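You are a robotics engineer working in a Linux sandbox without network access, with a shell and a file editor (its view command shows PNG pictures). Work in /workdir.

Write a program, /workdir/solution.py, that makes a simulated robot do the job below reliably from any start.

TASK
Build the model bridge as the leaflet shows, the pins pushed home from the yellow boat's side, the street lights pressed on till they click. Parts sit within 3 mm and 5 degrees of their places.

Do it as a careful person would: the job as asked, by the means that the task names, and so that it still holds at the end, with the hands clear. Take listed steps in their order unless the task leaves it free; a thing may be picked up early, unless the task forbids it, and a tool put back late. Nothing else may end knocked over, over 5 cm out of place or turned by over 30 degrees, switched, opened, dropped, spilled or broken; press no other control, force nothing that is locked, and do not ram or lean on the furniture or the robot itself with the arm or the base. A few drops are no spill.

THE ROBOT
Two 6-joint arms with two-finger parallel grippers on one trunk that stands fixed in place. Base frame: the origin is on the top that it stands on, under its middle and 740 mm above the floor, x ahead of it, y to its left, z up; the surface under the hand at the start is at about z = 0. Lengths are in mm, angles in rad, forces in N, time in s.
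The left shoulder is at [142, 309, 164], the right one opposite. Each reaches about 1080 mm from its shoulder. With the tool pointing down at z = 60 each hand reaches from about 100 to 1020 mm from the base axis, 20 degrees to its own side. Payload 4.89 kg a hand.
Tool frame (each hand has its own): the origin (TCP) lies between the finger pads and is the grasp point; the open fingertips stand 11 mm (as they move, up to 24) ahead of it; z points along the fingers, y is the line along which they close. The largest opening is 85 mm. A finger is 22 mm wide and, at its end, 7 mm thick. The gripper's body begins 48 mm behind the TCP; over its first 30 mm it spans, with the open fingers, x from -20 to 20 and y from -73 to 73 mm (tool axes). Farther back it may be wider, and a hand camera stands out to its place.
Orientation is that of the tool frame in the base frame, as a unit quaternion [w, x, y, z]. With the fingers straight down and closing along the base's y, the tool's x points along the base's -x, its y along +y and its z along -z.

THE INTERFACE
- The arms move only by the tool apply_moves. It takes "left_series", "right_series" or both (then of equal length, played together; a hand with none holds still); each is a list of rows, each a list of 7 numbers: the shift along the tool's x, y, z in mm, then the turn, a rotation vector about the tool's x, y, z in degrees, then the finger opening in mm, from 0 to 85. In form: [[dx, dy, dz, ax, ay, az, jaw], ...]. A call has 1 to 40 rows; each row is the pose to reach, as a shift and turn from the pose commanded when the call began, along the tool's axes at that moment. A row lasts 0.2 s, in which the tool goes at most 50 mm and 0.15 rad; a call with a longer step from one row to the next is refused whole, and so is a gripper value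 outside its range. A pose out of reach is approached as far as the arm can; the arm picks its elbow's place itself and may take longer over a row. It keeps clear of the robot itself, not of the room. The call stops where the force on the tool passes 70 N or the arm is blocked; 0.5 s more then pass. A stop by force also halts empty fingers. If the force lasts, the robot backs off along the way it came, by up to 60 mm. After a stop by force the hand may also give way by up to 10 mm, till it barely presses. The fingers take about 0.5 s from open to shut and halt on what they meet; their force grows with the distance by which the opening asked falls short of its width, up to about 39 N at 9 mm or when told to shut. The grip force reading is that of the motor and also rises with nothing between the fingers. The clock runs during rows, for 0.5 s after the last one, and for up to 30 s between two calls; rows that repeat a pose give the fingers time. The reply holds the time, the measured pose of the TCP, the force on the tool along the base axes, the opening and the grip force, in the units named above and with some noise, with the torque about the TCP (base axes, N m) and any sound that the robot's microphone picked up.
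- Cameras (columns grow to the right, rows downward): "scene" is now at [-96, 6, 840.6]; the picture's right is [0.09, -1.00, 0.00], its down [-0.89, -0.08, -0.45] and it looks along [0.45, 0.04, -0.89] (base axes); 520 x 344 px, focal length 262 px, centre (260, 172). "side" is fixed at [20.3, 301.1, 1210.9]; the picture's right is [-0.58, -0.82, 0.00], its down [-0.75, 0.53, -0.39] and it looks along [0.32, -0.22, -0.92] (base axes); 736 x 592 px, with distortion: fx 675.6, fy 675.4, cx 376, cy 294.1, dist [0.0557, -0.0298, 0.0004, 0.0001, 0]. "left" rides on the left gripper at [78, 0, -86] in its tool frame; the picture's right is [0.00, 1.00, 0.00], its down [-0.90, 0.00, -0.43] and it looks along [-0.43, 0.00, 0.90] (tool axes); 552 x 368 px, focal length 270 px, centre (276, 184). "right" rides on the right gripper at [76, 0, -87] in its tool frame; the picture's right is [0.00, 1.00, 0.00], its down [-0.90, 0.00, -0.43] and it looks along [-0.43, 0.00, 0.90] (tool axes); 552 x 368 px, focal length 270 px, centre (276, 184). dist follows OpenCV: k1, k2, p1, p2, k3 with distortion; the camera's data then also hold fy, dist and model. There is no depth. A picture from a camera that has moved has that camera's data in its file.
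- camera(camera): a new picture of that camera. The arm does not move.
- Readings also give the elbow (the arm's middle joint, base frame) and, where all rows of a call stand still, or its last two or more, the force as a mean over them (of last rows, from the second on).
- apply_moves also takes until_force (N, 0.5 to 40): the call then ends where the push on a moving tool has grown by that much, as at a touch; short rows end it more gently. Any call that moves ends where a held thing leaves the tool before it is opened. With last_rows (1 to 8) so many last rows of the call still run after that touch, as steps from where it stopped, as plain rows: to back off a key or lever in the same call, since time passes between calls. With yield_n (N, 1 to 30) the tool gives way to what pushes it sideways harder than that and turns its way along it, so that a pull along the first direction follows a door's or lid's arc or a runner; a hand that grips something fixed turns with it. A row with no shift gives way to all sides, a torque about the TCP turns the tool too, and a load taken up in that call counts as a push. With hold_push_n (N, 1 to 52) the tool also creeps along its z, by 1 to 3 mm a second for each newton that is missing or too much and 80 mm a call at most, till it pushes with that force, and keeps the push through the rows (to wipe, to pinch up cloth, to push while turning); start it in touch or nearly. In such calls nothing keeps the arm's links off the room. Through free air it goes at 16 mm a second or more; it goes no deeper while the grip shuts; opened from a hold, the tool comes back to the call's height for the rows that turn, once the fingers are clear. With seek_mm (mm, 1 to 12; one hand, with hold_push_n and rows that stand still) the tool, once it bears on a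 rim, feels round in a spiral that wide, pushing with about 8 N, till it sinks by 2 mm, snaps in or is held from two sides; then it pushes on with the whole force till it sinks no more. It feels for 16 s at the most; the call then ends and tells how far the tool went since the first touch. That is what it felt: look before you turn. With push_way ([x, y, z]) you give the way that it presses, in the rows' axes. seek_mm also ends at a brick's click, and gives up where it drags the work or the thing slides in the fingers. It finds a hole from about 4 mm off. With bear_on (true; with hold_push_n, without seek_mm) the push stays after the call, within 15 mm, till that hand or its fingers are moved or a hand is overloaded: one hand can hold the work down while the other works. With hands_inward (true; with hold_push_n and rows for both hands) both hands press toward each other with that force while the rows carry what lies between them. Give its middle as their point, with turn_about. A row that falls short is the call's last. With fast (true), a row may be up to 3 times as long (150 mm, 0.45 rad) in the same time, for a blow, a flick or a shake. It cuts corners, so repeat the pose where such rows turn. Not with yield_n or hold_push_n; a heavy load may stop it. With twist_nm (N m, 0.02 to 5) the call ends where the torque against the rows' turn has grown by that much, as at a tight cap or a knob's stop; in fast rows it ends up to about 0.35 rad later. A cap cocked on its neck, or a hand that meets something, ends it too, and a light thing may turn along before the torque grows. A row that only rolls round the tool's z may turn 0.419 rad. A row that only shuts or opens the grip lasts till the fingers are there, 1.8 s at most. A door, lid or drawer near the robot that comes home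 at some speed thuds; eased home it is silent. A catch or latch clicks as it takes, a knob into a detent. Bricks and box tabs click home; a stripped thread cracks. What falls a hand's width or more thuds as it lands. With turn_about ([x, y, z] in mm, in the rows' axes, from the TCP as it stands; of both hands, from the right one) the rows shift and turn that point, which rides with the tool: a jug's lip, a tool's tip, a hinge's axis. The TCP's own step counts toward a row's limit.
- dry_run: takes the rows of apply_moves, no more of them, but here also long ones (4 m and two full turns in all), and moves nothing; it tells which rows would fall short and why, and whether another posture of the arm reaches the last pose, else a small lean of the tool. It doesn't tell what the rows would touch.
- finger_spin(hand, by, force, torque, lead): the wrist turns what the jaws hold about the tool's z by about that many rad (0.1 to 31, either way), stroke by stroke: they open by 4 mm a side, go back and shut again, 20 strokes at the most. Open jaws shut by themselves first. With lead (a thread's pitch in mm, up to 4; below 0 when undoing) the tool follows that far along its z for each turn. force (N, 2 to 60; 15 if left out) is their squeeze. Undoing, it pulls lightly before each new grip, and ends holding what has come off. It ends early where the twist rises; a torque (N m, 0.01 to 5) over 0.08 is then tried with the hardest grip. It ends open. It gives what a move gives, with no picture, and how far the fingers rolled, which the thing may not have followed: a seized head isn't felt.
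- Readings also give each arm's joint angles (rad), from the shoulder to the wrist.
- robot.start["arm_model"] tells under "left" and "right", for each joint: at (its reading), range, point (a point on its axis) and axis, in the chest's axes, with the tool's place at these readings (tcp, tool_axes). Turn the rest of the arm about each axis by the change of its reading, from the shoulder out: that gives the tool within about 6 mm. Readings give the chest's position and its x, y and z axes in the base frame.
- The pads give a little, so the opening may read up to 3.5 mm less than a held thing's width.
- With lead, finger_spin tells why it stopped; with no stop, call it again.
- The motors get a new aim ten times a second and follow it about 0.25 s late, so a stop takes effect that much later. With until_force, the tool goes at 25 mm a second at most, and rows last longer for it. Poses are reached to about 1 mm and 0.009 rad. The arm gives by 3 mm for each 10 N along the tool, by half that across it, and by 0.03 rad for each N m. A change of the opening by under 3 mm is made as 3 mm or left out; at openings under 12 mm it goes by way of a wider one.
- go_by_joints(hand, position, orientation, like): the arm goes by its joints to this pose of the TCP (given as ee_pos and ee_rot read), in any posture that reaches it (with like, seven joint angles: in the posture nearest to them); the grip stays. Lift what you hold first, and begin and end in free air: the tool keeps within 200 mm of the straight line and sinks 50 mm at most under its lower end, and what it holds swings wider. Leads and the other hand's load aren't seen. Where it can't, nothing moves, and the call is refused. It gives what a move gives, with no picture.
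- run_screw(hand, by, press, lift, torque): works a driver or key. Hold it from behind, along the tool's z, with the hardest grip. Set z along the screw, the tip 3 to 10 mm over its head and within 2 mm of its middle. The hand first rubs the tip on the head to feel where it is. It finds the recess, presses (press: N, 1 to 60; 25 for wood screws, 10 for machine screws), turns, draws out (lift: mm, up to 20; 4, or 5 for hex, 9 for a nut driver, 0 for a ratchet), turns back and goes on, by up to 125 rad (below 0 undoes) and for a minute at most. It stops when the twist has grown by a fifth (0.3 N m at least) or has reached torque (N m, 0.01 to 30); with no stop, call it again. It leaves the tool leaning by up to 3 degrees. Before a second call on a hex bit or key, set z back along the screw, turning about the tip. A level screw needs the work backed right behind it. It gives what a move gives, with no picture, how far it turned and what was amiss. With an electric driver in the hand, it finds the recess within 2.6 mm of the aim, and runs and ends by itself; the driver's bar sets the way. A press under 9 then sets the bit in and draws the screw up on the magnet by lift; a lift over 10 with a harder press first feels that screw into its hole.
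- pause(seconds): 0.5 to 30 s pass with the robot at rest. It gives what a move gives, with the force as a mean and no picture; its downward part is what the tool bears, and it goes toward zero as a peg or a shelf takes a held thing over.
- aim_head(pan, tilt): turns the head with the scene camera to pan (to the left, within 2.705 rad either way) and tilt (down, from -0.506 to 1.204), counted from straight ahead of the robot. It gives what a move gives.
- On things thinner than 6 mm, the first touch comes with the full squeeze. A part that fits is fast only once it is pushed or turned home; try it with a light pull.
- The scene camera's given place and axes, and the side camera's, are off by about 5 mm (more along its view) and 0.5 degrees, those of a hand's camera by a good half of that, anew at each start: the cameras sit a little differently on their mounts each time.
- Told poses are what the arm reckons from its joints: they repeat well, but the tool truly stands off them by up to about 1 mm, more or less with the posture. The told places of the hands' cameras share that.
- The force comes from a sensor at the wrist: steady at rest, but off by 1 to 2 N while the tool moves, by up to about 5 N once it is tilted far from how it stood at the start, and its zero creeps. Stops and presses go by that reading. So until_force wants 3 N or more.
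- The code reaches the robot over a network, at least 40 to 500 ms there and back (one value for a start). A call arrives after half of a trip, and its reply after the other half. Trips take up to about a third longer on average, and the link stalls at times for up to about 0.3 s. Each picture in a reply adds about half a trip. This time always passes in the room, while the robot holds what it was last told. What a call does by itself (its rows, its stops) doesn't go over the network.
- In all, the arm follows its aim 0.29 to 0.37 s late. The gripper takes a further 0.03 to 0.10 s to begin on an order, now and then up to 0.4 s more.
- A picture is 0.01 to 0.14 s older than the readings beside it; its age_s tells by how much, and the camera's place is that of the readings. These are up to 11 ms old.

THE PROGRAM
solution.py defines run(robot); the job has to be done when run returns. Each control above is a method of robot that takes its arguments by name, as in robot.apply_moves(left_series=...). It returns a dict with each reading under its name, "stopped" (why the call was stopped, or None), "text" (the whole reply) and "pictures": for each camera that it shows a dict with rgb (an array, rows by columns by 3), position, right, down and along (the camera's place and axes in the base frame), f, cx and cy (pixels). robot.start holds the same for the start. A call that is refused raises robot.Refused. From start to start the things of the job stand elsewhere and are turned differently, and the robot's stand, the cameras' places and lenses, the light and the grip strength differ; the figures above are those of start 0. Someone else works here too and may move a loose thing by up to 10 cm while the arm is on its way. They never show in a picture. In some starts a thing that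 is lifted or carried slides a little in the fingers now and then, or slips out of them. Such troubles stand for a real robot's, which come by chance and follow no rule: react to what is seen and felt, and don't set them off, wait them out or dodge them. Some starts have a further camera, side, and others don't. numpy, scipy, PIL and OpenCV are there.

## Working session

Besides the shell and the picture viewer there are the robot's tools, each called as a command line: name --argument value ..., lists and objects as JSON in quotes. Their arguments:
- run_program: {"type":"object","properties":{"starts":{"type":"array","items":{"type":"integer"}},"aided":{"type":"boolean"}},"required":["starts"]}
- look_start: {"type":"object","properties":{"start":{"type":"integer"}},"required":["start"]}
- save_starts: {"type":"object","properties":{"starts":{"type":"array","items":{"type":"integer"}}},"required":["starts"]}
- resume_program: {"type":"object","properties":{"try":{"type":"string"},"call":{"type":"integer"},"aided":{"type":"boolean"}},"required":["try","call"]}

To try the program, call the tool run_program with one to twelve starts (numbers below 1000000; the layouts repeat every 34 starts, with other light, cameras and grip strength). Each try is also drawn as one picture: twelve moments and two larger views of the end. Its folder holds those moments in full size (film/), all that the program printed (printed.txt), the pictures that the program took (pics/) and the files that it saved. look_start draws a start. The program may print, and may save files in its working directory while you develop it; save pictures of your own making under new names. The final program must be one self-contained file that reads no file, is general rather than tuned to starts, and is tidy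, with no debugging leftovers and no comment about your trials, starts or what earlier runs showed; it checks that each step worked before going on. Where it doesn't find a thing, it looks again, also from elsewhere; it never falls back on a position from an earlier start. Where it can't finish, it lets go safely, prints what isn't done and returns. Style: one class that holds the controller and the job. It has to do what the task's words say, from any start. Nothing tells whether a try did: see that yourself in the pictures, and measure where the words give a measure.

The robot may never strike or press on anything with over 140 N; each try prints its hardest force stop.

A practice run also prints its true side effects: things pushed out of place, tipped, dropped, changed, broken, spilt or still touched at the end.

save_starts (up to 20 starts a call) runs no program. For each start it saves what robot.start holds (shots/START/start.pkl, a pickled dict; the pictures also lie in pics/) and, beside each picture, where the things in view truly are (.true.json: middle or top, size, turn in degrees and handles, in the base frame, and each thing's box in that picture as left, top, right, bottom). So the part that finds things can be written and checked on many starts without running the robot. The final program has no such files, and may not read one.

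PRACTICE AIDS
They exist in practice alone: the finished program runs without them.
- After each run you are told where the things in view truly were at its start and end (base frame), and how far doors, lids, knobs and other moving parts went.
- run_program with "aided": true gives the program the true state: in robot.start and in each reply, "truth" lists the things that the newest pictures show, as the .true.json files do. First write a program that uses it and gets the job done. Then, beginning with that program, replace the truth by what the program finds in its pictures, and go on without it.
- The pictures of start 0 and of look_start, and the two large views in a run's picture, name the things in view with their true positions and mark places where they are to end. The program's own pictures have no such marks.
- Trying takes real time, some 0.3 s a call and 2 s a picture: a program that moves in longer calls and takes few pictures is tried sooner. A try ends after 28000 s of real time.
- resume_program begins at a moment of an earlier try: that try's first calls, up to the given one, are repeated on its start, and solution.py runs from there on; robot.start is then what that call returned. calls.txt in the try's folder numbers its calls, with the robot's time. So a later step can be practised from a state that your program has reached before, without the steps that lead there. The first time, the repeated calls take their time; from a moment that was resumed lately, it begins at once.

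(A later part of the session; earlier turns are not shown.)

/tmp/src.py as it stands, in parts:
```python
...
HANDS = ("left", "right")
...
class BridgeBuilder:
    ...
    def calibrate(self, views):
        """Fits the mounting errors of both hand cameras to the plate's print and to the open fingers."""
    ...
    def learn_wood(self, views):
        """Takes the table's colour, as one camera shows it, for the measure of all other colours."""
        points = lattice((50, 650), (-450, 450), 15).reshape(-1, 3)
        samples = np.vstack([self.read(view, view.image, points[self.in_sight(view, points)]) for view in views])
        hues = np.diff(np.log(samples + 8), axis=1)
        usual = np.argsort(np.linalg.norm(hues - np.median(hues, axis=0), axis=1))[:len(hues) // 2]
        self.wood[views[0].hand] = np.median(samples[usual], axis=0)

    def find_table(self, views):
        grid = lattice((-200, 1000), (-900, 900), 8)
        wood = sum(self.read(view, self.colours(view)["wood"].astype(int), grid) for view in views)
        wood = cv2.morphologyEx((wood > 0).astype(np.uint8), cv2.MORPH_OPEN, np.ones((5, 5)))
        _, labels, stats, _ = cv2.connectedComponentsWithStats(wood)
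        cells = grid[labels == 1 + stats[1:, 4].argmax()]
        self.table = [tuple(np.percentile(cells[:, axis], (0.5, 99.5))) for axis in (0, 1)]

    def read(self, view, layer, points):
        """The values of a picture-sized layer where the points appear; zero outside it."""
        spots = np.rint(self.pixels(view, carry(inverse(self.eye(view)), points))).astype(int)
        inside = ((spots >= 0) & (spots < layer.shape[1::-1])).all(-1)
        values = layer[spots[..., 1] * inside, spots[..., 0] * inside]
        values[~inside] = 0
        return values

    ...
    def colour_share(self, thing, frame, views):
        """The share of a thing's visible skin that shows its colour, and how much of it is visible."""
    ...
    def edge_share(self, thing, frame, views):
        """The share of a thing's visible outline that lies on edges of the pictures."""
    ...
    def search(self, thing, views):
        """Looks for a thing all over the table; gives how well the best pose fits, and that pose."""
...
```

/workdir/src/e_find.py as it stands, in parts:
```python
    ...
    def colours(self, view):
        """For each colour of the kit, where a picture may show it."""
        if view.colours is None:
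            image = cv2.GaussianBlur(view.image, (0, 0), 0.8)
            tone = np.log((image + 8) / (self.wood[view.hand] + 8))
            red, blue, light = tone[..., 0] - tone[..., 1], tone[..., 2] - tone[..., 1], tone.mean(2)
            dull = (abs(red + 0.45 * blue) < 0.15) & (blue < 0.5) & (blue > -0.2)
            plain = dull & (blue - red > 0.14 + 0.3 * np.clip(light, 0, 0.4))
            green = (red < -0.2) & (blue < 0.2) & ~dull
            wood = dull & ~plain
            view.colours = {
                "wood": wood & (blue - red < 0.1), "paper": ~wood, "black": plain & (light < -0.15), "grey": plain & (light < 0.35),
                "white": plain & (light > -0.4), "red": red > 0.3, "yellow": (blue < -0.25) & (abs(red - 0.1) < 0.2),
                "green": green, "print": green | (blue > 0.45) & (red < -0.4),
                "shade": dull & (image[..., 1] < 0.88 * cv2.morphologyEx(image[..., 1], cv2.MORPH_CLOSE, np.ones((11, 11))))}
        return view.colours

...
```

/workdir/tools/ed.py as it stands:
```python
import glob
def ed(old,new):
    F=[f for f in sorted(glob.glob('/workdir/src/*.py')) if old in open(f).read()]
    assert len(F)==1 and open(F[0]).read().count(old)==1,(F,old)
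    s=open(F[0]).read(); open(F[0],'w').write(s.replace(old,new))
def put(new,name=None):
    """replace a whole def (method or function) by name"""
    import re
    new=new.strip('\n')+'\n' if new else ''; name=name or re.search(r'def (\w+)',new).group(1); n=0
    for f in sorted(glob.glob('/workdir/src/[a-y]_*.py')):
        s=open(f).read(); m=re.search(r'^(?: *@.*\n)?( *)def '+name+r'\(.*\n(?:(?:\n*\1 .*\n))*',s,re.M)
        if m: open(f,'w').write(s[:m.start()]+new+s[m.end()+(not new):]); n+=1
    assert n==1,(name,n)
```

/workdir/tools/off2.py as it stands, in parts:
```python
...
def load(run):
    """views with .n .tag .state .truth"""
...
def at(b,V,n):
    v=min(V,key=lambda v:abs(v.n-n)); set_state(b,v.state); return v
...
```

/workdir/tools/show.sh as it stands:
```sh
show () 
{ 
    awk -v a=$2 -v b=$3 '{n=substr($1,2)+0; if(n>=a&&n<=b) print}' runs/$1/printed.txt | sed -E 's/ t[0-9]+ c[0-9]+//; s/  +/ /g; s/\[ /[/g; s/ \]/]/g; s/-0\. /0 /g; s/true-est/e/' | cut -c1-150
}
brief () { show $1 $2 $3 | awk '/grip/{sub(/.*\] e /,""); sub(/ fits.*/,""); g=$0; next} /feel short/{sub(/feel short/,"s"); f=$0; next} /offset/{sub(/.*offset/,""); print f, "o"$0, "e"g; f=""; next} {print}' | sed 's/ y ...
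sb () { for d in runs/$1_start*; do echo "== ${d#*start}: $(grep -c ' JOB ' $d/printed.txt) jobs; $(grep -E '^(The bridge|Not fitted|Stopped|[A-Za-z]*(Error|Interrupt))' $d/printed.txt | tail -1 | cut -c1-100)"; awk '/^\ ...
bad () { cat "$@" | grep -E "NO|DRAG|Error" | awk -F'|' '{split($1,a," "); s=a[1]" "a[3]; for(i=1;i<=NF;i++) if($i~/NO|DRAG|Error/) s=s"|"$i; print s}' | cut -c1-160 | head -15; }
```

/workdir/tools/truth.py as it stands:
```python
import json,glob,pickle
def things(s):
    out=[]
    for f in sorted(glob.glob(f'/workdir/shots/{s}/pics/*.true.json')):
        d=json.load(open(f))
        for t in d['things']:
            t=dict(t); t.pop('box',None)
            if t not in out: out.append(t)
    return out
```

```bash
cd /workdir; sed -n 271,520p src/f_job.py; cat src/z_dev.py; cat tools/off2.py
```

```text
        part = self.held(hand)
        if part:
            part.hand, part.pose = None, self.tool(hand) @ inverse(part.grasp)
        self.set_jaw(hand, opening)
        self.slide(hand, self.tool(hand) @ pose(z=-HOVER - 15), step=15.0, rest=2)

    def measure(self, job):
        """Looks at a held part and at the bridge; gives the plate's pose and how far the part is off its place."""
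        view = self.look(job.hand)
        if self.reach_into_bridge(job.part) < 40:
            self.measure_grip(job.part, view)
        self.follow_bridge([view])
        if self.plate_lost:
            raise RuntimeError("the base plate was not where it had been")
        bridge = self.refine(self.plate, self.plate.pose, [view], (1, 1, 0.15, 0, 0, 0.005), [(3, 2)])
        middle = job.part.shape.middle
        return bridge, carry(inverse(bridge) @ self.pose_in(view, job.part), middle) - carry(job.place, middle)

    def bring(self, job):
        """Carries a held part to where it enters its place."""
        hand, part = job.hand, job.part
        self.travel(hand, self.plate.pose @ way_in(part.kind, job.place)[0] @ part.grasp)
        bridge, offset = self.measure(job)
        for side in (1, -1, 1, -1):
            tools = bridge @ way_in(part.kind, job.place, side) @ part.grasp
            if len(tools) == 1 or np.linalg.norm(offset[:2]) < 2.5:
                return bridge, offset
            if self.room(hand, tools, job.width, apart_from=[part]).min() < -2:
                break
            self.settle(hand, tools[0])
            for tool in tools[1:]:
                if not self.slide(hand, tool, step=3.0, until_force=4):
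                    break
            bridge, offset = self.measure(job)
        raise RuntimeError(f"the {part.kind.name} did not go between the trusses")

    def seat(self, job):
        """Feels a held part into its place and lets it go; tells whether it went all the way. One that keeps
        stopping a little short is let go as well, since it may have slid in the fingers unseen."""
        hand, part, kind, place = job.hand, job.part, job.part.kind, job.place
        entry = kind.slant * unit(place[:3, 3] * (1, 1, 0)) / kind.lead - kind.way

        def tool_at(short, aside=0 * Z):
            return bridge @ pose(*entry * short + aside) @ place @ part.grasp

        bridge, offset = self.measure(job) if job.lodged else self.bring(job)
        deepest, tries, unloaded = np.inf, 0, self.force(hand)
        leeway = 0 if job.lodged else min(kind.lead / 3, 8)
        while (short := -offset @ kind.way) > kind.enough + leeway * (tries > 2):
            way, stuck = bridge[:3, :3] @ kind.way, short > deepest - 3
            tries += stuck
            cramped = self.room(hand, line(tool_at(short), tool_at(0), 15), job.width, apart_from=[part]).min() < -1.5
            if cramped or tries == len(FEELERS):
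                raise RuntimeError(f"the {kind.name} " + ("slid in the fingers" if cramped else "did not go in"))
            aside = FEELERS[tries] @ kind.feelers
            if stuck:
                self.shift(hand, way * (0.3 * np.clip(self.force(hand) @ way, -30, 0) - 4), step=4.0)
            self.settle(hand, tool_at(min(short + 4 * stuck, kind.lead + 4), aside))
            deepest = min(deepest, short, kind.lead - 7 * (way[2] > -0.5))
            self.feel_in(hand, tool_at(58 if short > 62 else 0, aside), way)
            bridge, offset = self.measure(job)
        if kind.name == "pin":
            self.push_home(hand, bridge[:3, :3] @ kind.way, unloaded)
        if kind.name == "street light":
            self.press_on(hand)
        self.let_go(hand, job.release)
        if kind.name == "street light" and not part.clicked:
            raise RuntimeError("the street light did not click")
        part.place = place
        return short <= kind.enough

    def set_down(self, job):
        hand, part = job.hand, job.part
        self.travel(hand, pose(z=25) @ job.goal @ part.grasp)
        planned = part.grasp
        self.measure_grip(part, self.look(hand))
        if self.room(hand, (job.goal @ part.grasp)[None], job.width, apart_from=[part])[0] < -8:
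            part.grasp = planned
        self.settle(hand, pose(z=10) @ job.goal @ part.grasp)
        self.feel_in(hand, job.goal @ part.grasp, -Z)
        self.let_go(hand, job.release)
        part.pose = pose(*(part.pose - job.goal)[:2, 3]) @ job.goal

    def drag(self, job):
        hand, part = job.hand, job.part
        self.use(hand)
        self.travel(hand, pose(z=HOVER) @ job.tool, opening=job.opening)
        self.set_jaw(hand, 0)
        if self.slide(hand, pose(z=-6) @ job.tool, step=3.0, until_force=4):
            raise RuntimeError(f"the fingers did not meet the {part.kind.name}")
        start = self.aim[hand]
        self.send(hand, [start] * 6 + [*line(start, pose(*job.pull) @ start, 4)], hold_push_n=6)
        self.shift(hand, HOVER * Z)
        self.set_jaw(hand, job.opening)
        part.pose, part.fallen = pose(*job.pull) @ part.pose, True
        self.find_again([part])

    def sits_right(self, part, views):
        """Whether the pictures show a part in its place."""
        spreads = (1, 1, 1, 0.02, 0.02, 0.01) if len(views) > 1 else (1, 1, 0.2, 0.006, 0.006, 0.01)
        frame = self.refine(part, part.pose, views, spreads, [(5, 3, 2)])
        return self.misfit(part.kind, frame, part.place).home and self.edge_share(part, frame, views) > 0.37

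    def inspect(self, parts, views):
        """Checks fitted parts, in doubt from several sides. One that is out of place counts as loose again."""
        self.move_bridge(self.plate.pose)
        self.follow_bridge(views)
        for part in [part for part in parts if not self.sits_right(part, views)]:
            closer = self.look_round(carry(part.pose, part.kind.focus))
            self.follow_bridge(closer)
            if not self.sits_right(part, closer):
                part.fallen = True
                self.find_again([part], closer)

    def take_stock(self):
        """Counts loose parts as fitted that were found to be in their places."""
        for part in self.loose():
            fit = self.lodged(part)
            part.clicked &= fit is not None
            if fit and fit.home and (part.clicked or part.kind.name != "street light"):
                part.place, part.pose = fit.place, self.plate.pose @ fit.place
            elif fit and part.kind.name == "pin" and fit.short < 60:
                part.pose = self.plate.pose @ pose(*-part.kind.way * max(fit.short, 0)) @ fit.place

    # ------------------------------------------------------------------------------------- the job

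    def get_ready(self):
        for hand in HANDS:
            self.shift(hand, max(0, 360 - self.tool(hand)[2, 3]) * Z)
        views = self.survey()
        for hand in HANDS:
            self.learn_wood([view for view in views if view.hand == hand])
        self.find_table(views)
        self.plate.pose = self.search(self.plate, views)[1]
        if self.plate.pose is None:
            views += self.survey(turn=40)
            self.plate.pose = self.search(self.plate, views)[1]
        if self.plate.pose is None:
            raise RuntimeError("the base plate was not found")
        self.calibrate(views)
        self.locate(views)
        if self.missing():
            self.look_everywhere(views)

    def transfer(self, job):
        if not self.pick(job):
            return
        if not job.lodged:
            self.lift_clear(job.part)
        if job.place is None:
            self.set_down(job)
        else:
            self.inspect([job.part], [self.look(job.hand)] if self.seat(job) else [])

    def reach_into_bridge(self, part):
        """How far a held pin has to be drawn back to be clear of the holes; zero for other parts."""
        x, y, z = carry(inverse(self.plate.pose) @ self.tool(part.hand) @ inverse(part.grasp), part.kind.lead * X)
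        return x + 46 if part.kind.name == "pin" and abs(x) < 46 and abs(y) < 125 and abs(z - 51) < 15 else 0.0

    def lift_clear(self, part):
        if self.reach_into_bridge(part):
            self.shift(part.hand, -self.plate.pose[:3, 0] * self.reach_into_bridge(part), step=8.0)
        self.shift(part.hand, LIFT * Z, step=12.0)

    def recover(self, job):
        """After a setback, leaves the hand empty and clear and the part at a known place."""
        hand, part = job.hand, job.part
        part.failed.append((hand, self.tool(hand)))
        if part.hand:
            with suppress(RuntimeError):
                self.lift_clear(part)
        for drop, rest in itertools.product((0, 4, 12, 30), [part.kind.upright] + part.kind.falls):
            with suppress(RuntimeError):
                back = part.hand and self.plan([part], self.resting_places(part, pose(z=drop) @ rest))
                if back:
                    self.set_down(back)
        if self.jaw[hand] == 0:
            with suppress(RuntimeError):
                self.let_go(hand, min(job.opening, job.release))
        if part.place is None and part.pose is not None:
            part.fallen = True
            self.find_again([part])

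    def work_on(self, kind):
        """Takes one step toward fitting the parts of a kind."""
        parts = [part for part in self.loose() if part.kind is kind]
        fallen = [part for part in parts if part.fallen]
        job = fallen and self.next_job(fallen) or len(parts) > len(fallen) and self.next_job(parts)
        if not job:
            for part in parts:
                part.pose = None
            self.look_everywhere()
            raise RuntimeError(f"no {kind.name} was found that can be fitted")
        try:
            (self.transfer if job.pull is None else self.drag)(job)
        except RuntimeError as setback:
            print(f"Setback: {setback}.")
            self.setbacks += 1
            self.recover(job)

    def check_bridge(self):
        """Looks the whole bridge over. The pins lock the piers, the deck and the trusses, and so vouch for them."""
        views = [view for y in (-110, 110) for view in self.look_round(carry(self.plate.pose, (-20, y, 20)), 2)]
        self.inspect([part for part in self.parts if part.kind.name not in ("pier", "deck", "truss")], views)

    def unfinished(self):
        return [kind for kind in self.kit if self.free_places(kind)]

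    def fit_everything(self):
        for _ in range(70):
            if self.setbacks > 14 or not self.unfinished():
                break
            try:
                if self.plate_lost:
                    self.find_plate()
                self.work_on(self.unfinished()[0])
                self.take_stock()
                if not self.unfinished():
                    self.check_bridge()
                    self.take_stock()
            except RuntimeError as setback:
                print(f"Setback: {setback}.")
                self.setbacks += 4

    def build(self):
        try:
            self.get_ready()
            self.fit_everything()
        except RuntimeError as setback:
            print(f"Stopped: {setback}.")
        for hand in HANDS:
            with suppress(RuntimeError):
                self.park(hand)
        left = [f"{len(self.free_places(kind))} x {kind.name}" for kind in self.unfinished()]
        print("Not fitted: " + ", ".join(left) + "." if left else "The bridge is built.")


def run(robot):
    BridgeBuilder(robot).build()


# ======================= development shim (not part of the final program)
import pickle, time, traceback, sys, base64, copy
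np.set_printoptions(suppress=True, precision=1, linewidth=200)
RESUME = None
STOP_AFTER = None
def brief(T):
    return f"{T[:3,3].round(1)}{np.degrees(Rotation.from_matrix(T[:3,:3]).as_euler('xyz')).round(1)}"
def small(T):
    return f"{T[:3,3].round(1)}{np.degrees(turn_of(T)).round(1)}"
class Spy:
    def __init__(s, robot):
        s.robot, s.start, s.Refused, s.n, s.truth, s.log, s.t = robot, robot.start, robot.Refused, 0, [], [], 0
    def __getattr__(s, name):
        def call(**k):
            s.n += 1
            r = getattr(s.robot, name)(**k)
            s.t = r.get('time_s', s.t)
            s.log.append((s.n, name, k, {a: b for a, b in r.items() if a != 'pictures'}))
            if name == 'camera': s.truth = r.get('truth') or []
            extra = [l for l in r['text'].split('\n') if l.strip() and not l.startswith(('left_', 'right_', 'time_s', 'chest', 'head pan'))]
            extra = [l for l in extra if 'joints allow' not in l and 'changed by as much' not in l]
            if name != 'camera' and extra: print('   !', s.n, extra)
            return r
        return call
def state_of(b):
    return copy.deepcopy(dict(things=[{k: v for k, v in vars(t).items() if k not in ('kind', 'shape')} for t in b.things],
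        **{k: v for k, v in vars(b).items() if k in ('aim', 'jaw', 'idle', 'mounts', 'mount_error', 'wood', 'table')}))
def set_state(b, st):
    st = copy.deepcopy(st)
    for t, d in zip(b.things, st.pop('things')): vars(t).update(d)
    vars(b).update(st)
class Dev(BridgeBuilder):
    def __init__(s, robot):
        super().__init__(robot); s.views_, s.marks_, s.jobs_ = [], {}, 0
    def say(s, *a): print(f'[{s.robot.n} t{s.robot.t:.0f} c{time.process_time():.0f}]', *a, flush=True)
    def err(s, part, frame=None):
        frame = part.pose if frame is None else frame
        c = carry(frame, part.shape.middle)
        L = [t for t in s.robot.truth if t['name'].split()[-1] == part.kind.name.split()[-1]]
        if not L: return ''
        t = min(L, key=lambda t: np.linalg.norm(t['centre'] - c))
        yaw = np.degrees(np.arctan2(frame[1, 0], frame[0, 0]))
        return f"true-est {(t['centre'] - c).round(1)} yaw {(t['yaw'] - yaw + 45) % 90 - 45:.1f} tilt {t.get('tilt')}"
    def look(s, hand):
        v = super().look(hand)
        s.views_.append((s.robot.n, sys._getframe(1).f_code.co_name, {k: x for k, x in vars(v).items() if k != 'image'}, state_of(s), s.robot.truth))
        return v
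    def get_ready(s):
        if RESUME: return set_state(s, pickle.loads(base64.b64decode(RESUME)))
        super().get_ready()
        s.say('ready; missing', [t.kind.name for t in s.missing()], 'plate', brief(s.plate.pose), 'table', np.array(s.table).ravel())
    def search(s, thing, views, *a, **k):
        r = super().search(thing, views, *a, **k)
        if r[0] < 0.5 or s.jobs_: s.say('  search', thing.kind.name, round(r[0], 2), r[1] is not None and brief(r[1]))
        return r
    def next_job(s, parts):
        s.jobs_ += 1
        if STOP_AFTER and s.jobs_ > STOP_AFTER or s.setbacks > 7 or s.jobs_ > 34: raise KeyboardInterrupt
        if s.robot.log and s.robot.log[-1][1] == 'camera': s.reading = s.robot.pause(seconds=0.5)
        s.marks_[s.robot.n] = state_of(s)
        j = super().next_job(parts)
        if j and j.pull is not None: s.say('JOB drag', j.part.kind.name, brief(j.tool), j.pull); return j
        s.say('JOB', j and f"{j.part.kind.name} {j.hand} from {brief(j.part.pose)} to {'place' + brief(j.place) if j.place is not None else 'table' + brief(j.goal)} grasp {brief(j.grasp)} room {np.round(j.room)}")
        return j
    def pick(s, job):
        before = job.part.pose
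        r = super().pick(job)
        s.say('  picked', r, 'moved', job.part.pose is not None and small(inverse(before) @ job.part.pose), r and s.err(job.part), 'gap', s.gap(job.hand))
        return r
    def find_again(s, things, *a):
        s.say('  FIND AGAIN', [(t.kind.name, t.pose is not None and t.pose[:3, 3]) for t in things])
        return super().find_again(things, *a)
    def measure_grip(s, part, view):
        before = part.grasp
        r = super().measure_grip(part, view)
        s.say('  grip', small(before @ inverse(part.grasp)), s.err(part, view.tool @ inverse(part.grasp)), 'fits', round(s.fits(part, view.tool @ inverse(part.grasp), [view]), 2))
        return r
    def follow_bridge(s, *a, **k):
        before = s.plate.pose
        super().follow_bridge(*a, **k); r = s.plate.pose
        if s.plate_lost or np.abs(r - before).max() > 1.5: s.say('  bridge', s.plate_lost and 'LOST' or small(inverse(before) @ r))
    def measure(s, job):
        r = super().measure(job); s.say('  offset', r[1]); return r
    def feel_in(s, hand, *a, **k):
        super().feel_in(hand, *a, **k); s.say('  feel short', round((a[0] - s.tool(hand))[:3, 3] @ a[1], 1), 'F', s.force(hand))
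    def press_on(s, hand, *a, **k):
        before = s.tool(hand)
        r = super().press_on(hand, *a, **k); s.say('  press went', (s.tool(hand) - before)[:3, 3], 'F', s.force(hand), r); return r
    def push_home(s, hand, way, unloaded):
        before = s.tool(hand); super().push_home(hand, way, unloaded); s.say('  home went', round((s.tool(hand) - before)[:3, 3] @ way, 1), 'F', round((unloaded - s.force(hand)) @ way, 1))
    def sits_right(s, part, views):
        r = super().sits_right(part, views)
        f = s.refine(part, part.pose, views, (1, 1, 1, 0.02, 0.02, 0.01) if len(views) > 1 else (1, 1, 0.2, 0.006, 0.006, 0.01), [(5, 3, 2)])
        s.say('  sits', r, part.kind.name, small(inverse(part.pose) @ f), round(s.edge_share(part, f, views), 2), s.err(part))
        return r
def run(robot):
    b = Dev(Spy(robot))
    try: b.build()
    except BaseException: traceback.print_exc(file=sys.stdout)
    b.say('END')
    pickle.dump(dict(views=b.views_, marks=b.marks_, log=b.robot.log), open('log.pkl', 'wb'))
    print(' ' * 2500)
# offline harness
import sys,pickle,time,glob; sys.path.insert(0,'/workdir/tools')
src=''.join(open(f).read() for f in sorted(glob.glob('/workdir/src/[a-y]_*.py')))
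open('/tmp/src.py','w').write(src); exec(compile(src,'/tmp/src.py','exec'))
from sheet import sheet
from truth import things as true_things
np.set_printoptions(suppress=True,precision=2,linewidth=200)
def true_pose(b,t):
    kind=[k for k in b.kit if k.name.split()[-1]==t['name'].split()[-1]][0]
    return kind,pose(*t['centre'],rz=t['yaw']+(-90 if kind.name=='ramp' else 90),ry=t['tilt'] if kind.name=='pin' else 0)@pose(*-kind.shape.middle)
def fresh(s=0):
    b=BridgeBuilder(Record(start=pickle.load(open(f'/workdir/shots/{s%34}/start.pkl','rb'))))
    return b
def load_old(run):
    P=pickle.load(open(run+'/pics.pkl','rb')); b=fresh(); V=[]
    for p in P:
        h=p['hand']
        if h not in HANDS: continue
        T=np.eye(4); T[:3,:3]=Rotation.from_matrix(np.stack([p['right'],p['down'],p['along']],1)).as_matrix(); T[:3,3]=p['position']
        W=np.eye(4); W[:3,3],W[:3,:3]=p['tcp']; b.mounts[h].append(inverse(W)@T)
        V.append(Record(hand=h,rgb=p['rgb'],image=p['rgb'].astype(np.float32),told=T,tool=W,gap=p['gap'],f=p['f'],centre=np.array([p['cx'],p['cy']])-.5,colours=None,balls=np.vstack([HEAD_POST,b.idle[HANDS[h=='left']],arm_at(h,posture(h,W[None]))[1][0,:FOREARM_BALLS]])))
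    return b,V
def draw(b,v,things=None,scale=2):
    im=cv2.resize((255*(v.image/255.)**0.7).astype(np.uint8),None,fx=scale,fy=scale,interpolation=cv2.INTER_CUBIC)
    for t in things or b.known():
        T=b.pose_in(v,t); s=b.outline(v,t,T)
        for u in b.pixels(v,carry(inverse(b.eye(v))@T,s[:,:3])): cv2.circle(im,tuple((((u+.5)*scale-.5)*16).astype(int)),12 if scale>1 else 5,(0,255,255),-1,cv2.LINE_AA,4)
    return im[::-1,::-1]
def layout(s):
    SC=pickle.load(open('/workdir/scenery.pkl','rb'))
    b=fresh(s); b.plate.pose,b.leaflet.pose,b.cradle.pose=SC[s]; p=b.plate.pose[:3,3]; b.table=((-40,p[0]+472),(p[1]-600,p[1]+600))
    for t in true_things(s):
        k,T=true_pose(b,t); part=[x for x in b.parts if x.kind is k and x.pose is None]
        if part and not any(np.linalg.norm((x.pose-T)[:3,3])<5 for x in b.known()): part[0].pose=T
    for x in b.known():
        if x.kind.name=='pin': x.pose[2,3]=8.94 if x.pose[2,3]<11 else 12.97
    R=[x.pose for x in b.known() if x.kind.name=='truss']
    if len(R)==2: b.rack.pose=R[0]@pose((inverse(R[0])@R[1])[0,3]/2,0,-8)
    return b

def plot(b,k=.55):
    im=np.full((int(900*k),int(1500*k),3),225,np.uint8); px=lambda p:(np.c_[750-p[:,1],820-p[:,0]]*k).astype(np.int32)
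    C=dict(print=(90,140,220),grey=(130,130,130),black=(20,20,20),red=(220,0,0),yellow=(240,200,0),white=(255,255,255),green=(0,120,0),paper=(190,190,200))
    for t in b.known():
        for c,p in t.shape.pieces: cv2.fillConvexPoly(im,cv2.convexHull(px(carry(t.pose,p))),C.get(c,(200,150,90)))
    for c,r in (((60,420),60),((60,-420),60),((0,0),55)): cv2.circle(im,tuple(map(int,px(np.array([c]))[0])),int(r*k),(60,60,60),2)
    return im

import copy
def set_state(b, st):
    st = copy.deepcopy(st)
    for t, d in zip(b.things, st.pop('things')): vars(t).update(d)
    vars(b).update(st)
def small(T): return f"{T[:3,3].round(1)}{np.degrees(turn_of(T)).round(2)}"
def load(run):
    """views with .n .tag .state .truth"""
    run=run if run.startswith('runs') else glob.glob('runs/'+run)[0]
    L=pickle.load(open(run+'/log.pkl','rb')); b=fresh(); V=[]
    F=[f for f in sorted(glob.glob(run+'/pics/*.png'),key=lambda f:int(f.split('/')[-1].split('_')[0])) if not f.split('/')[-1].startswith('000')]
    for (n,tag,v,st,tr),f in zip(L['views'],F):
        assert v['hand'] in f
        V.append(Record(**v,n=n,tag=tag,state=st,truth=tr,file=f,image=cv2.imread(f)[...,::-1].astype(np.float32)))
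    b.L=L; return b,V
def at(b,V,n):
    v=min(V,key=lambda v:abs(v.n-n)); set_state(b,v.state); return v
def crop(b,v,t,scale=4,w=110,h=150,frame=None):
    if frame is not None: t.hand=None; t.pose=frame
    im=draw(b,v,[t],scale); u=b.pixels(v,carry(inverse(b.eye(v))@b.pose_in(v,t),t.shape.middle)); H,W=v.image.shape[:2]
    x=int(np.clip(W-u[0]-w/2,0,W-w)); y=int(np.clip(H-u[1]-h/2,0,H-h)); return im[scale*y:scale*(y+h),scale*x:scale*(x+w)]
```

```bash
cd /workdir; source tools/show.sh; show 022_start22 100 400 | head -40; cat tools/pics.py; cat tools/sheet.py
```

```text
[112] search deck 0.1 [65.6 348.8 13.5][-82.5 5.4 6.8]
[112] search street light 0.71 [287.2 303.2 0.][0. 0. -170.4]
[112] search pier 0.74 [199.4 220.3 0.][0. 0. -51.5]
[112] picked False moved [1.2 0.3 0.][0. 0. -0.1] False gap 85.0
[113] JOB pier left from [199.4 220.3 0.][0. 0. -51.5] to place[0 95. 16.][0. 0. 0.] grasp [0 0. 35.5][180. 0. 180.] room 7.0
[132] picked True moved [-1.4 0.2 0.][0. 0. 0.2] e [0.3 0.5 0.] yaw 0.3 tilt 0 gap 32.0
[135] grip [-0.5 -0.2 0.][0. 0.5 0.] e [-0.2 0.3 0.5] yaw 0.4 tilt 1 fits 0.61
[135] bridge [-0.3 1.7 0.][0. 0. 0.]
[135] offset [-1.8 -2.9 23.6]
[139] feel short -0.0 F [0. -0.2 1.3]
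[140] grip [0. 0. 0.][0 0. -0.] e [0.2 -0.2 0.2] yaw 0.2 tilt 0 fits 0.58
[140] offset [-0.3 0.3 -0.1]
[143] sits True pier [-0.3 0. 0.][0 -0.1 -0.3] 0.74 e [0 0.6 0.] yaw -0.0 tilt 0
[144] JOB pier right from [85.2 278.2 0.][0. 0. -101.4] to place[0 -95. 16.][0. 0. 180.] grasp [6. 0. 37.5][180. 15. 0.] room 12.0
[162] picked True moved [0.2 2.5 0.][0. 0. 0.4] e [-1.7 0.6 0.] yaw 0.1 tilt 0 gap 32.0
[166] grip [-0.3 0.1 0.4][-0.1 -0.2 0.] e [-0.3 0.7 0.2] yaw -0.2 tilt 0 fits 0.68
[166] offset [0.2 0.4 25.9]
[169] feel short 0.3 F [-0.2 -0.6 1.3]
[170] grip [0.2 0. 0.1][-0.1 0 0.] e [-0.3 1.3 -0.1] yaw 0.1 tilt 0 fits 0.68
[170] offset [0. -0.2 0.2]
[173] sits True pier [-0.1 0.1 0.][0 -0.2 0.1] 0.7 e [0. 0.9 0.] yaw 0.2 tilt 0
[213] search deck 0.23 [703.6 -277.6 111.][90. 0. -5.9]
[213] search deck 0.23 [703.7 -277.5 111.][90. 0. -6.2]
[253] search deck 0.21 [707.3 -273.9 111.][90. 0. -18.7]
[253] search deck 0.29 [655.4 -269.7 0.][0. 0. -91.4]
[299] search deck 0.26 [720.6 -271.7 18.][180. 0. 88.9]
[299] search deck 0.26 [720.7 -271.8 18.][180. 0. 88.9]
[345] search deck 0.28 [733.7 -271.5 18.][180. 0. 89.1]
[345] search deck 0.28 [724.8 -271.4 18.][-180. 0. 89.1]
[348] END
# pics.py run:n ... (add + for overlay)
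exec(open('/workdir/tools/off2.py').read())
ims=[];C={}
for a in sys.argv[1:]:
    r,n=a.rstrip('+').split(':')
    if r not in C: C={r:load('runs/'+r)}
    b,V=C[r]; v=at(b,V,int(n))
    im=draw(b,v,None,1) if a.endswith('+') else (255*(v.image/255.)**0.7).astype(np.uint8)[::-1,::-1]
    im=np.ascontiguousarray(im); cv2.putText(im,f'{r}:{v.n}',(4,16),0,.5,(255,255,0),1); ims.append(cv2.resize(im,(480,320),interpolation=cv2.INTER_AREA))
c=2 if len(ims) in(2,4) else min(3,len(ims))
while len(ims)%c: ims.append(0*ims[0])
cv2.imwrite('/tmp/o.png',np.vstack([np.hstack(ims[i:i+c]) for i in range(0,len(ims),c)])[...,::-1])
import sys,pickle,cv2,numpy as np
def sheet(ims,out,cols=3,scale=1.0,tags=None):
    ims=[cv2.resize(np.ascontiguousarray(i),None,fx=scale,fy=scale,interpolation=cv2.INTER_CUBIC) for i in ims]
    H=max(i.shape[0] for i in ims); W=max(i.shape[1] for i in ims)
    ims=[np.pad(i,((0,H-i.shape[0]),(0,W-i.shape[1]),(0,0))) for i in ims]
    for k,i in enumerate(ims): cv2.putText(i,str(tags[k] if tags else k),(4,16),0,0.55,(255,255,0),1,cv2.LINE_AA)
    while len(ims)%cols: ims.append(ims[0]*0)
    cv2.imwrite(out,np.vstack([np.hstack(ims[i:i+cols]) for i in range(0,len(ims),cols)])[...,::-1])
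if __name__=='__main__':
    P=pickle.load(open(sys.argv[1]+'/pics.pkl','rb'))
    idx=eval(sys.argv[2]); idx=[i for i in idx if i<len(P)]
    sheet([(255*(P[i]["rgb"][::-1,::-1]/255.)**0.7).astype(np.uint8) for i in idx],sys.argv[5] if len(sys.argv)>5 else '/workdir/v/a.png',int(sys.argv[3]),float(sys.argv[4]),[f"{i} {P[i].get('tag','')}" for i in idx])
```

```bash
cd /workdir; source tools/show.sh; show 022_start22 0 112 | head -30; cat > /tmp/a.py <<'E'
exec(open('/workdir/tools/off2.py').read())
b,V=load('runs/022_start22')
print([(v.n,v.tag[:4]) for v in V[:45]])
v=at(b,V,60)
d=[p for p in b.parts if p.kind.name=='deck'][0]
print(d.pose)
if d.pose is not None:
  for v in V[:45]:
    c=b.colour_share(d,d.pose,[v])
    if c[1]>0.2: print(v.n,v.hand,np.round(c,2),round(b.edge_share(d,d.pose,[v]),2),v.told[:3,3])
print(b.wood)
E
OMP_NUM_THREADS=1 python /tmp/a.py
```

```text
[51] search plate 0.47 [315. -87. 0.][0. 0. -0.2]
[51] search leaflet 0.43 [522.8 -87.4 0.][0. 0. 0.7]
[51] search deck 0.22 [82.2 338.8 0.][0. 0. -11.2]
[91] search deck 0.25 [678.4 -270.3 0.][0. 0. -91.1]
[91] search deck 0.33 [703.2 -270.8 18.][180. 0. 88.9]
[91] ready; missing ['deck'] plate [314.5 -85.9 0.][0. 0. -0.1] table [-48. 784. -676. 508.]
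[92] JOB pier right from [198.4 221.1 0.][0. 0. -51.4] to place[0. 95. 16.][0. 0. 180.] grasp [0 0. 35.5][180. 0. 0.] room 12.0
[97] FIND AGAIN [('pier', array([200.1, 220.7, 0.])), ('street light', array([285.9, 304.3, 0.]))]
[112] search deck 0.1 [65.6 348.8 13.5][-82.5 5.4 6.8]
[112] search street light 0.71 [287.2 303.2 0.][0. 0. -170.4]
[112] search pier 0.74 [199.4 220.3 0.][0. 0. -51.5]
[112] picked False moved [1.2 0.3 0.][0. 0. -0.1] False gap 85.0
Setback: no deck was found that can be fitted.
Setback: no deck was found that can be fitted.
Setback: no deck was found that can be fitted.
Setback: no deck was found that can be fitted.
Not fitted: 1 x deck, 2 x truss, 3 x pin, 3 x brace, 2 x ramp, 4 x street light.
 
[(9, 'surv'), (12, 'surv'), (15, 'surv'), (18, 'surv'), (20, 'surv'), (22, 'surv'), (24, 'surv'), (26, 'surv'), (34, 'surv'), (37, 'surv'), (40, 'surv'), (43, 'surv'), (45, 'surv'), (47, 'surv'), (49, 'surv'), (51, 'surv'), (58, 'surv'), (61, 'surv'), (63, 'surv'), (65, 'surv'), (67, 'surv'), (69, 'surv'), (71, 'surv'), (78, 'surv'), (81, 'surv'), (83, 'surv'), (85, 'surv'), (87, 'surv'), (89, 'surv'), (91, 'surv'), (95, 'pick'), (97, 'pick'), (100, 'look'), (102, 'look'), (105, 'look'), (107, 'look'), (109, 'look'), (112, 'look'), (122, 'pick'), (124, 'pick'), (135, 'meas'), (140, 'meas'), (143, 'tran'), (152, 'pick'), (154, 'pick')]
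None
{'left': array([136., 108.,  72.], dtype=float32), 'right': array([131., 100.,  66.], dtype=float32)}
```

```bash
cd /workdir; OMP_NUM_THREADS=1 python tools/pics.py 022_start22:18+ 022_start22:43+ 022_start22:22+ 022_start22:47+; python -c "
import pickle;S=pickle.load(open('scenery.pkl','rb'))
import numpy as np
for s in range(34): print(s,(np.linalg.inv(S[s][0])@S[s][1])[:2,3].round(0),(S[s][1]-S[s][0])[:2,3].round(0),np.degrees(np.arctan2(S[s][1][1,0],S[s][1][0,0])).round(1),end=' | ')"
```

```text
0 [234.  24.] [234.  24.] -3.2 | 1 [277.  -2.] [277.  -2.] 1.1 | 2 [281.  -6.] [281.  -6.] -0.1 | 3 [239.  -4.] [239.  -4.] 0.8 | 4 [280.   4.] [280.   4.] -0.1 | 5 [279.   0.] [279.   0.] 2.1 | 6 [283.  -2.] [283.  -2.] 0.0 | 7 [280.   1.] [280.   1.] 2.4 | 8 [279.  -3.] [279.  -3.] -0.0 | 9 [272.   1.] [272.   1.] 1.1 | 10 [280.   1.] [280.   1.] 0.7 | 11 [276.   3.] [276.   3.] 0.1 | 12 [254.  24.] [254.  24.] -0.1 | 13 [225.  96.] [225.  96.] -0.2 | 14 [245.  -9.] [245.  -9.] -3.4 | 15 [277.  -5.] [277.  -5.] 1.1 | 16 [278.  12.] [278.  12.] 1.5 | 17 [275.   0.] [275.   0.] 1.1 | 18 [270. -17.] [270. -17.] 0.6 | 19 [275.   3.] [275.   3.] -0.6 | 20 [275.   0.] [275.   0.] -0.1 | 21 [277.  -1.] [277.  -1.] 0.2 | 22 [270.  -3.] [270.  -3.] 0.0 | 23 [273.  -4.] [273.  -4.] 1.6 | 24 [267.   4.] [267.   4.] -1.4 | 25 [253.  74.] [253.  74.] -6.0 | 26 [270.  12.] [270.  12.] -0.7 | 27 [280.  -5.] [280.  -5.] 2.6 | 28 [281.  -1.] [281.  -1.] -0.0 | 29 [271.  -5.] [271.  -5.] 2.3 | 30 [275.   0.] [275.   0.] 3.2 | 31 [272.  -3.] [272.  -3.] 0.5 | 32 [274.   5.] [274.   5.] 2.3 | 33 [279.  -0.] [279.  -0.] -0.1 | 
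```

View /tmp/o.png

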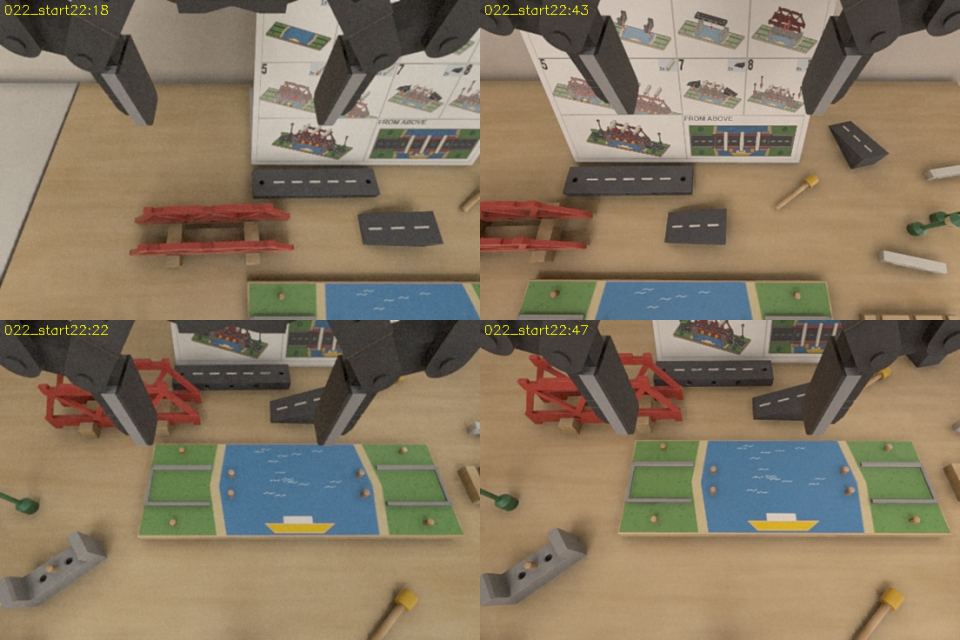

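```bash
cd /workdir; cat tools/t_survey.py; ls runs | tr '\n' ' '; df -h /workdir | tail -1
```

```text
exec(open('/workdir/tools/off2.py').read())
for run in sys.argv[1:]:
    b,V=load(run); V=[v for v in V if v.tag=='survey' and v.state['table'] is None]; s=int(run.split('start')[1])
    for h in HANDS: b.learn_wood([v for v in V if v.hand==h])
    b.find_table(V); b.plate.pose=b.search(b.plate,V)[1]; b.calibrate(V)
    sc=[]; o=b.search
    def spy(t,v):
        r=o(t,v); sc.append((round(r[0],2),t.kind.name)); return r
    b.search=spy; b.locate(V); E=[]
    for t in true_things(s%34):
        E.append((round(min(np.linalg.norm(carry(p.pose,p.shape.middle)-t['centre']) for p in b.known() if p.kind.name.split()[-1]==t['name'].split()[-1]),1),t['name'].split()[-1]))
    print(s,len(V),[t.kind.name for t in b.missing()],*[f'{a} {c}' for a,c in sorted(sc)[:3]],'| err',*[f'{a} {c}' for a,c in sorted(E)[-2:]],flush=True)
003_start0 004_start0 005_start0 006_start0 007_start0 008_start0 009_start0 009_start14 009_start25 009_start31 010_start1 010_start27 011_start0 012_start1 012_start14 012_start17 012_start2 012_start27 012_start3 012_start31 012_start8 013_start1 013_start14 013_start17 013_start2 013_start20 013_start27 013_start3 013_start31 013_start5 013_start8 014_start3 015_start3 016_start1 016_start14 016_start17 016_start2 016_start20 016_start27 016_start3 016_start31 016_start5 016_start8 017_start31 018_start8 019_start0 019_start10 019_start11 019_start12 019_start13 019_start15 019_start16 019_start18 019_start4 019_start6 019_start7 019_start9 020_start15 021_start15 022_start15 022_start19 022_start21 022_start22 022_start23 022_start24 022_start26 022_start28 022_start29 022_start30 022_start32 022_start33 /dev/vda        252G  4.2G   77G   6% /
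```

```bash
cd /workdir; cat > tools/t_leaf.py <<'E'
exec(open('/workdir/tools/off2.py').read())
import os
def ready(run):
    b,V=load(run); V=[v for v in V if v.tag=='survey' and v.state['table'] is None]
    c=run+'/cal.pkl'
    if os.path.exists(c): b.wood,b.table,b.plate.pose,b.mount_error=pickle.load(open(c,'rb'))
    else:
        for h in HANDS: b.learn_wood([v for v in V if v.hand==h])
        b.find_table(V); b.plate.pose=b.search(b.plate,V)[1]; b.calibrate(V)
        pickle.dump((b.wood,b.table,b.plate.pose,b.mount_error),open(c,'wb'))
    return b,V
if __name__=='__main__':
  for run in sys.argv[1:]:
    b,V=ready(run); s,f=b.search(b.leaflet,V)
    print(run.split('start')[1],round(s,2),(f-b.plate.pose)[:2,3].round(0),np.degrees(np.arctan2(f[1,0],f[0,0])).round(1),end=' | ',flush=True)
E
export OMP_NUM_THREADS=1; (timeout 560 python tools/t_leaf.py runs/016_* runs/019_start1? > /tmp/1.txt 2>&1 &  timeout 560 python tools/t_leaf.py runs/022_* runs/019_start? > /tmp/2.txt 2>&1; wait); cat /tmp/1.txt /tmp/2.txt
```

```text
1 0.74 [273.  -1.] -0.0 | 14 0.74 [239.  -9.] -5.3 | 17 0.74 [273.   2.] -0.1 | 2 0.78 [273.   2.] 0.0 | 20 0.72 [274.   1.] -0.1 | 27 0.65 [273.  -1.] -0.0 | 3 0.73 [238.   6.] -0.3 | 31 0.68 [274.   1.] 0.0 | 5 0.75 [274.   1.] 0.0 | 8 0.77 [273.  -1.] 0.1 | 10 0.74 [274.   2.] -0.0 | 11 0.72 [273.  -0.] 0.1 | 12 0.77 [251.  24.] -1.6 | 13 0.66 [230.  97.] 1.8 | 15 0.67 [274.   1.] 0.1 | 16 0.72 [271.  21.] -0.5 | 18 0.7 [270. -16.] 0.8 | 15 0.67 [274.   2.] -0.0 | 19 0.67 [266.  22.] -0.9 | 21 0.69 [274.  -1.] 0.1 | 22 0.43 [208.  -2.] 0.7 | 23 0.71 [274.  -1.] -0.1 | 24 0.75 [266.  52.] -1.7 | 26 0.82 [264.  14.] -1.7 | 28 0.71 [273.  -1.] 0.0 | 29 0.69 [274.  -1.] 0.0 | 30 0.74 [274.  -1.] 0.1 | 32 0.72 [270.   9.] -0.2 | 33 0.76 [273.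   6.] -0.0 | 0 0.72 [236.  20.] -2.5 | 4 0.72 [274.  -1.] 0.0 | 6 0.8 [274.  -1.] 0.1 | 7 0.81 [274.  -1.] 0.0 | 9 0.7 [269.   3.] 1.0 | 
```

```bash
cd /workdir; cat > /tmp/e.py <<'E'
import sys; sys.path.insert(0,'tools')
from ed import *
ed('''"wood": wood & (blue - red < 0.1), "paper": ~wood, "black": plain & (light < -0.15), "grey": plain & (light < 0.35),
                "white": plain & (light > -0.4), "red": red > 0.3, "yellow": (blue < -0.25) & (abs(red - 0.1) < 0.2),
''','''"wood": wood & (blue - red < 0.1), "paper": ~wood & (light > -0.25),
                "black": plain & (light < -0.15), "grey": plain & (light < 0.35), "white": plain & (light > -0.4),
                "red": red > 0.3, "yellow": (blue < -0.25) & (abs(red - 0.1) < 0.2),
''')
E
python /tmp/e.py; export OMP_NUM_THREADS=1; (timeout 560 python tools/t_leaf.py runs/016_* runs/019_start1? > /tmp/1.txt 2>&1 &  timeout 560 python tools/t_leaf.py runs/022_* runs/019_start? > /tmp/2.txt 2>&1; wait); cat /tmp/1.txt /tmp/2.txt
```

```text
1 0.61 [273.  -1.] 0.0 | 14 0.57 [239.  -9.] -5.2 | 17 0.58 [273.   2.] -0.1 | 2 0.63 [273.   2.] 0.1 | 20 0.6 [274.   1.] -0.1 | 27 0.55 [273.  -1.] 0.0 | 3 0.54 [238.   6.] -0.3 | 31 0.59 [273.   1.] -0.0 | 5 0.59 [274.   1.] 0.1 | 8 0.63 [273.  -1.] 0.1 | 10 0.55 [274.   2.] -0.0 | 11 0.62 [273.  -1.] 0.1 | 12 0.63 [251.  24.] -1.6 | 13 0.51 [231.  97.] 1.7 | 15 0.54 [274.   2.] -0.0 | 16 0.59 [271.  22.] -0.6 | 18 0.59 [270. -17.] 0.8 | 15 0.53 [274.   2.] -0.1 | 19 0.59 [266.  22.] -0.9 | 21 0.58 [274.  -1.] 0.1 | 22 0.56 [273.   1.] -0.0 | 23 0.59 [274.  -1.] -0.1 | 24 0.6 [266.  53.] -1.6 | 26 0.64 [263.  14.] -1.7 | 28 0.6 [273.  -1.] 0.1 | 29 0.56 [274.  -2.] 0.1 | 30 0.56 [274.  -1.] 0.1 | 32 0.56 [270.   9.] -0.1 | 33 0.57 [273.   2.] -0.0 | 0 0.58 [236.  20.]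 -2.5 | 4 0.59 [274.  -1.] 0.0 | 6 0.65 [274.  -1.] 0.1 | 7 0.62 [274.  -1.] 0.0 | 9 0.56 [269.   3.] 1.1 | 
```

```bash
cd /workdir; cat > /tmp/e.py <<'E'
import sys; sys.path.insert(0,'tools')
from ed import *
ed('''"paper": ~wood & (light > -0.25),
''','''"paper": ~wood & (page > 0),
''')
ed('''            view.colours = {
''','''            page = cv2.morphologyEx((~wood & (light > -0.2)).astype(np.uint8), cv2.MORPH_OPEN, np.ones((4, 4)))
            page = cv2.morphologyEx(page, cv2.MORPH_CLOSE, np.ones((31, 31)))
            view.colours = {
''')
E
python /tmp/e.py; sed -i 's/np.ones((4, 4)))$/np.ones((3, 3)))/' src/e_find.py; export OMP_NUM_THREADS=1; (timeout 560 python tools/t_leaf.py runs/016_* runs/019_start1? > /tmp/1.txt 2>&1 &  timeout 560 python tools/t_leaf.py runs/022_* runs/019_start? > /tmp/2.txt 2>&1; wait); cat /tmp/1.txt /tmp/2.txt
```

```text
1 0.69 [273.  -1.] -0.0 | 14 0.65 [239.  -9.] -5.3 | 17 0.7 [273.   2.] -0.1 | 2 0.72 [273.   2.] 0.0 | 20 0.73 [274.   1.] -0.1 | 27 0.67 [273.  -1.] 0.0 | 3 0.65 [238.   6.] -0.3 | 31 0.7 [273.   1.] -0.0 | 5 0.67 [274.   1.] 0.0 | 8 0.73 [273.  -1.] 0.1 | 10 0.67 [274.   2.] -0.0 | 11 0.67 [273.  -0.] 0.1 | 12 0.76 [251.  24.] -1.5 | 13 0.67 [230.  97.] 1.7 | 15 0.65 [274.   1.] 0.2 | 16 0.67 [271.  21.] -0.5 | 18 0.66 [270. -17.] 0.8 | 15 0.66 [273.  -3.] -0.1 | 19 0.66 [266.  22.] -0.9 | 21 0.7 [274.  -1.] 0.1 | 22 0.65 [273.   1.] -0.1 | 23 0.65 [274.  -1.] -0.1 | 24 0.65 [266.  52.] -1.7 | 26 0.73 [264.  14.] -1.7 | 28 0.66 [273.  -1.] 0.0 | 29 0.66 [274.   2.] 0.0 | 30 0.69 [274.  -1.] 0.1 | 32 0.69 [270.   9.] -0.2 | 33 0.65 [273.   6.] -0.0 | 0 0.7 [236.  20.] -2.5 | 4 0.65 [274.  -1.] 0.0 | 6 0.72 [274.  -1.] 0.1 | 7 0.73 [274.  -1.] 0.0 | 9 0.67 [269.   3.] 1.1 | 
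```

```bash
cd /workdir; source tools/show.sh; show 022_start21 52 70; show 022_start24 215 240; cat tools/raw.py; cat > /tmp/a.py <<'E'
exec(open('/workdir/tools/off2.py').read())
for run,n in (('022_start21',63),('022_start24',231)):
    L=pickle.load(open(f'runs/{run}/log.pkl','rb'))
    for i,name,k,r in L['log']:
        if i in (n-1,n):
            print(i,name,list(k),[ (h,np.round(r[h+'_ee_pos']),np.degrees(r[h+'_joint angles']).round()) for h in HANDS])
            if i==n: print([l for l in r['text'].split('\n') if 'body' in l])
E
python /tmp/a.py
```

```text
[63] FIND AGAIN [('pier', array([270.5, 427.8, 0.]))]
[215] sits True pin [0.9 -0.4 0.][0. 0. 0.] 0.82 e [0.2 0.5 0.] yaw 0.1 tilt 0
[216] JOB pin right from [326.8 -151.2 13.][0. 0. -7.6] to place[-33.6 0. 51.][0. 0. 0.] grasp [-30.5 0. 18.5][180. 40. 180.] room 6.0
[229] picked True moved [0.8 0.8 0.][0. 0. 0.7] e [0.1 -0.3 0.] yaw -1.1 tilt 0 gap 18.0
[235] grip [0.6 -0.1 0.3][0 -0.3 -0.1] e [1.3 0.4 -0.8] yaw -0.3 tilt 4 fits 0.7
[239] feel short -0.4 F [0.2 -1.9 2.6]
import pickle,sys,numpy as np
np.set_printoptions(suppress=True,precision=1,linewidth=200)
L=pickle.load(open('/workdir/runs/'+sys.argv[1]+'/log.pkl','rb'))['log']
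for n,name,k,r in L:
    if int(sys.argv[2])<=n<=int(sys.argv[3]):
        if name=='camera':
            if len(sys.argv)>4: print(n,' '.join(f"{t['name'].split()[-1]}{np.array(t['centre'])}y{t['yaw']}t{t.get('tilt')}" for t in r.get('truth',[]) if t['name'].split()[-1] in sys.argv[4:]))
            continue
        h='left' if 'left_series' in k else 'right'; rows=k.get(h+'_series',[[0]*7])
        print(n,len(rows),np.array(rows[-1][:3]),{a:b for a,b in k.items() if 'series' not in a},r[h+'_ee_pos'],r[h+'_wrist_force'],r[h+'_finger_gap'],(r['stopped'] or '')[:75])
62 apply_moves ['left_series'] [('left', array([270., 443.,  71.]), array([ -59.,  -41.,    0.,  155.,  102.,   82., -147.])), ('right', array([-239., -425.,  400.]), array([155., -29.,   0., 103.,  74.,  90.,  -0.]))]
63 apply_moves ['left_series', 'until_force'] [('left', array([270., 435.,  42.]), array([ -58.,  -37.,    0.,  159.,  110.,   81., -146.])), ('right', array([-239., -425.,  400.]), array([155., -29.,   0., 103.,  74.,  90.,  -0.]))]
["left hand out of reach, approached as far as the arm can: row 7 (row 7: the arm would meet the robot's body; short by 4.0 mm and 0.0 rad)"]
230 apply_moves ['right_series'] [('left', array([-239.,  427.,  397.]), array([155., -29.,   0., 104.,  74.,  90.,  -0.])), ('right', array([ 297., -147.,   71.]), array([ 48.,   8.,   0., 154., 187., 122.,  47.]))]
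231 apply_moves ['right_series'] [('left', array([-239.,  427.,  397.]), array([155., -29.,   0., 104.,  74.,  90.,  -0.])), ('right', array([171., 114., 194.]), array([ 80.,  12.,   0., 111., 131., 129.,  78.]))]
["right hand out of reach, approached as far as the arm can: row 15 (row 15: the arm would meet the robot's body; short by 4.0 mm and 0.0 rad)"]
```

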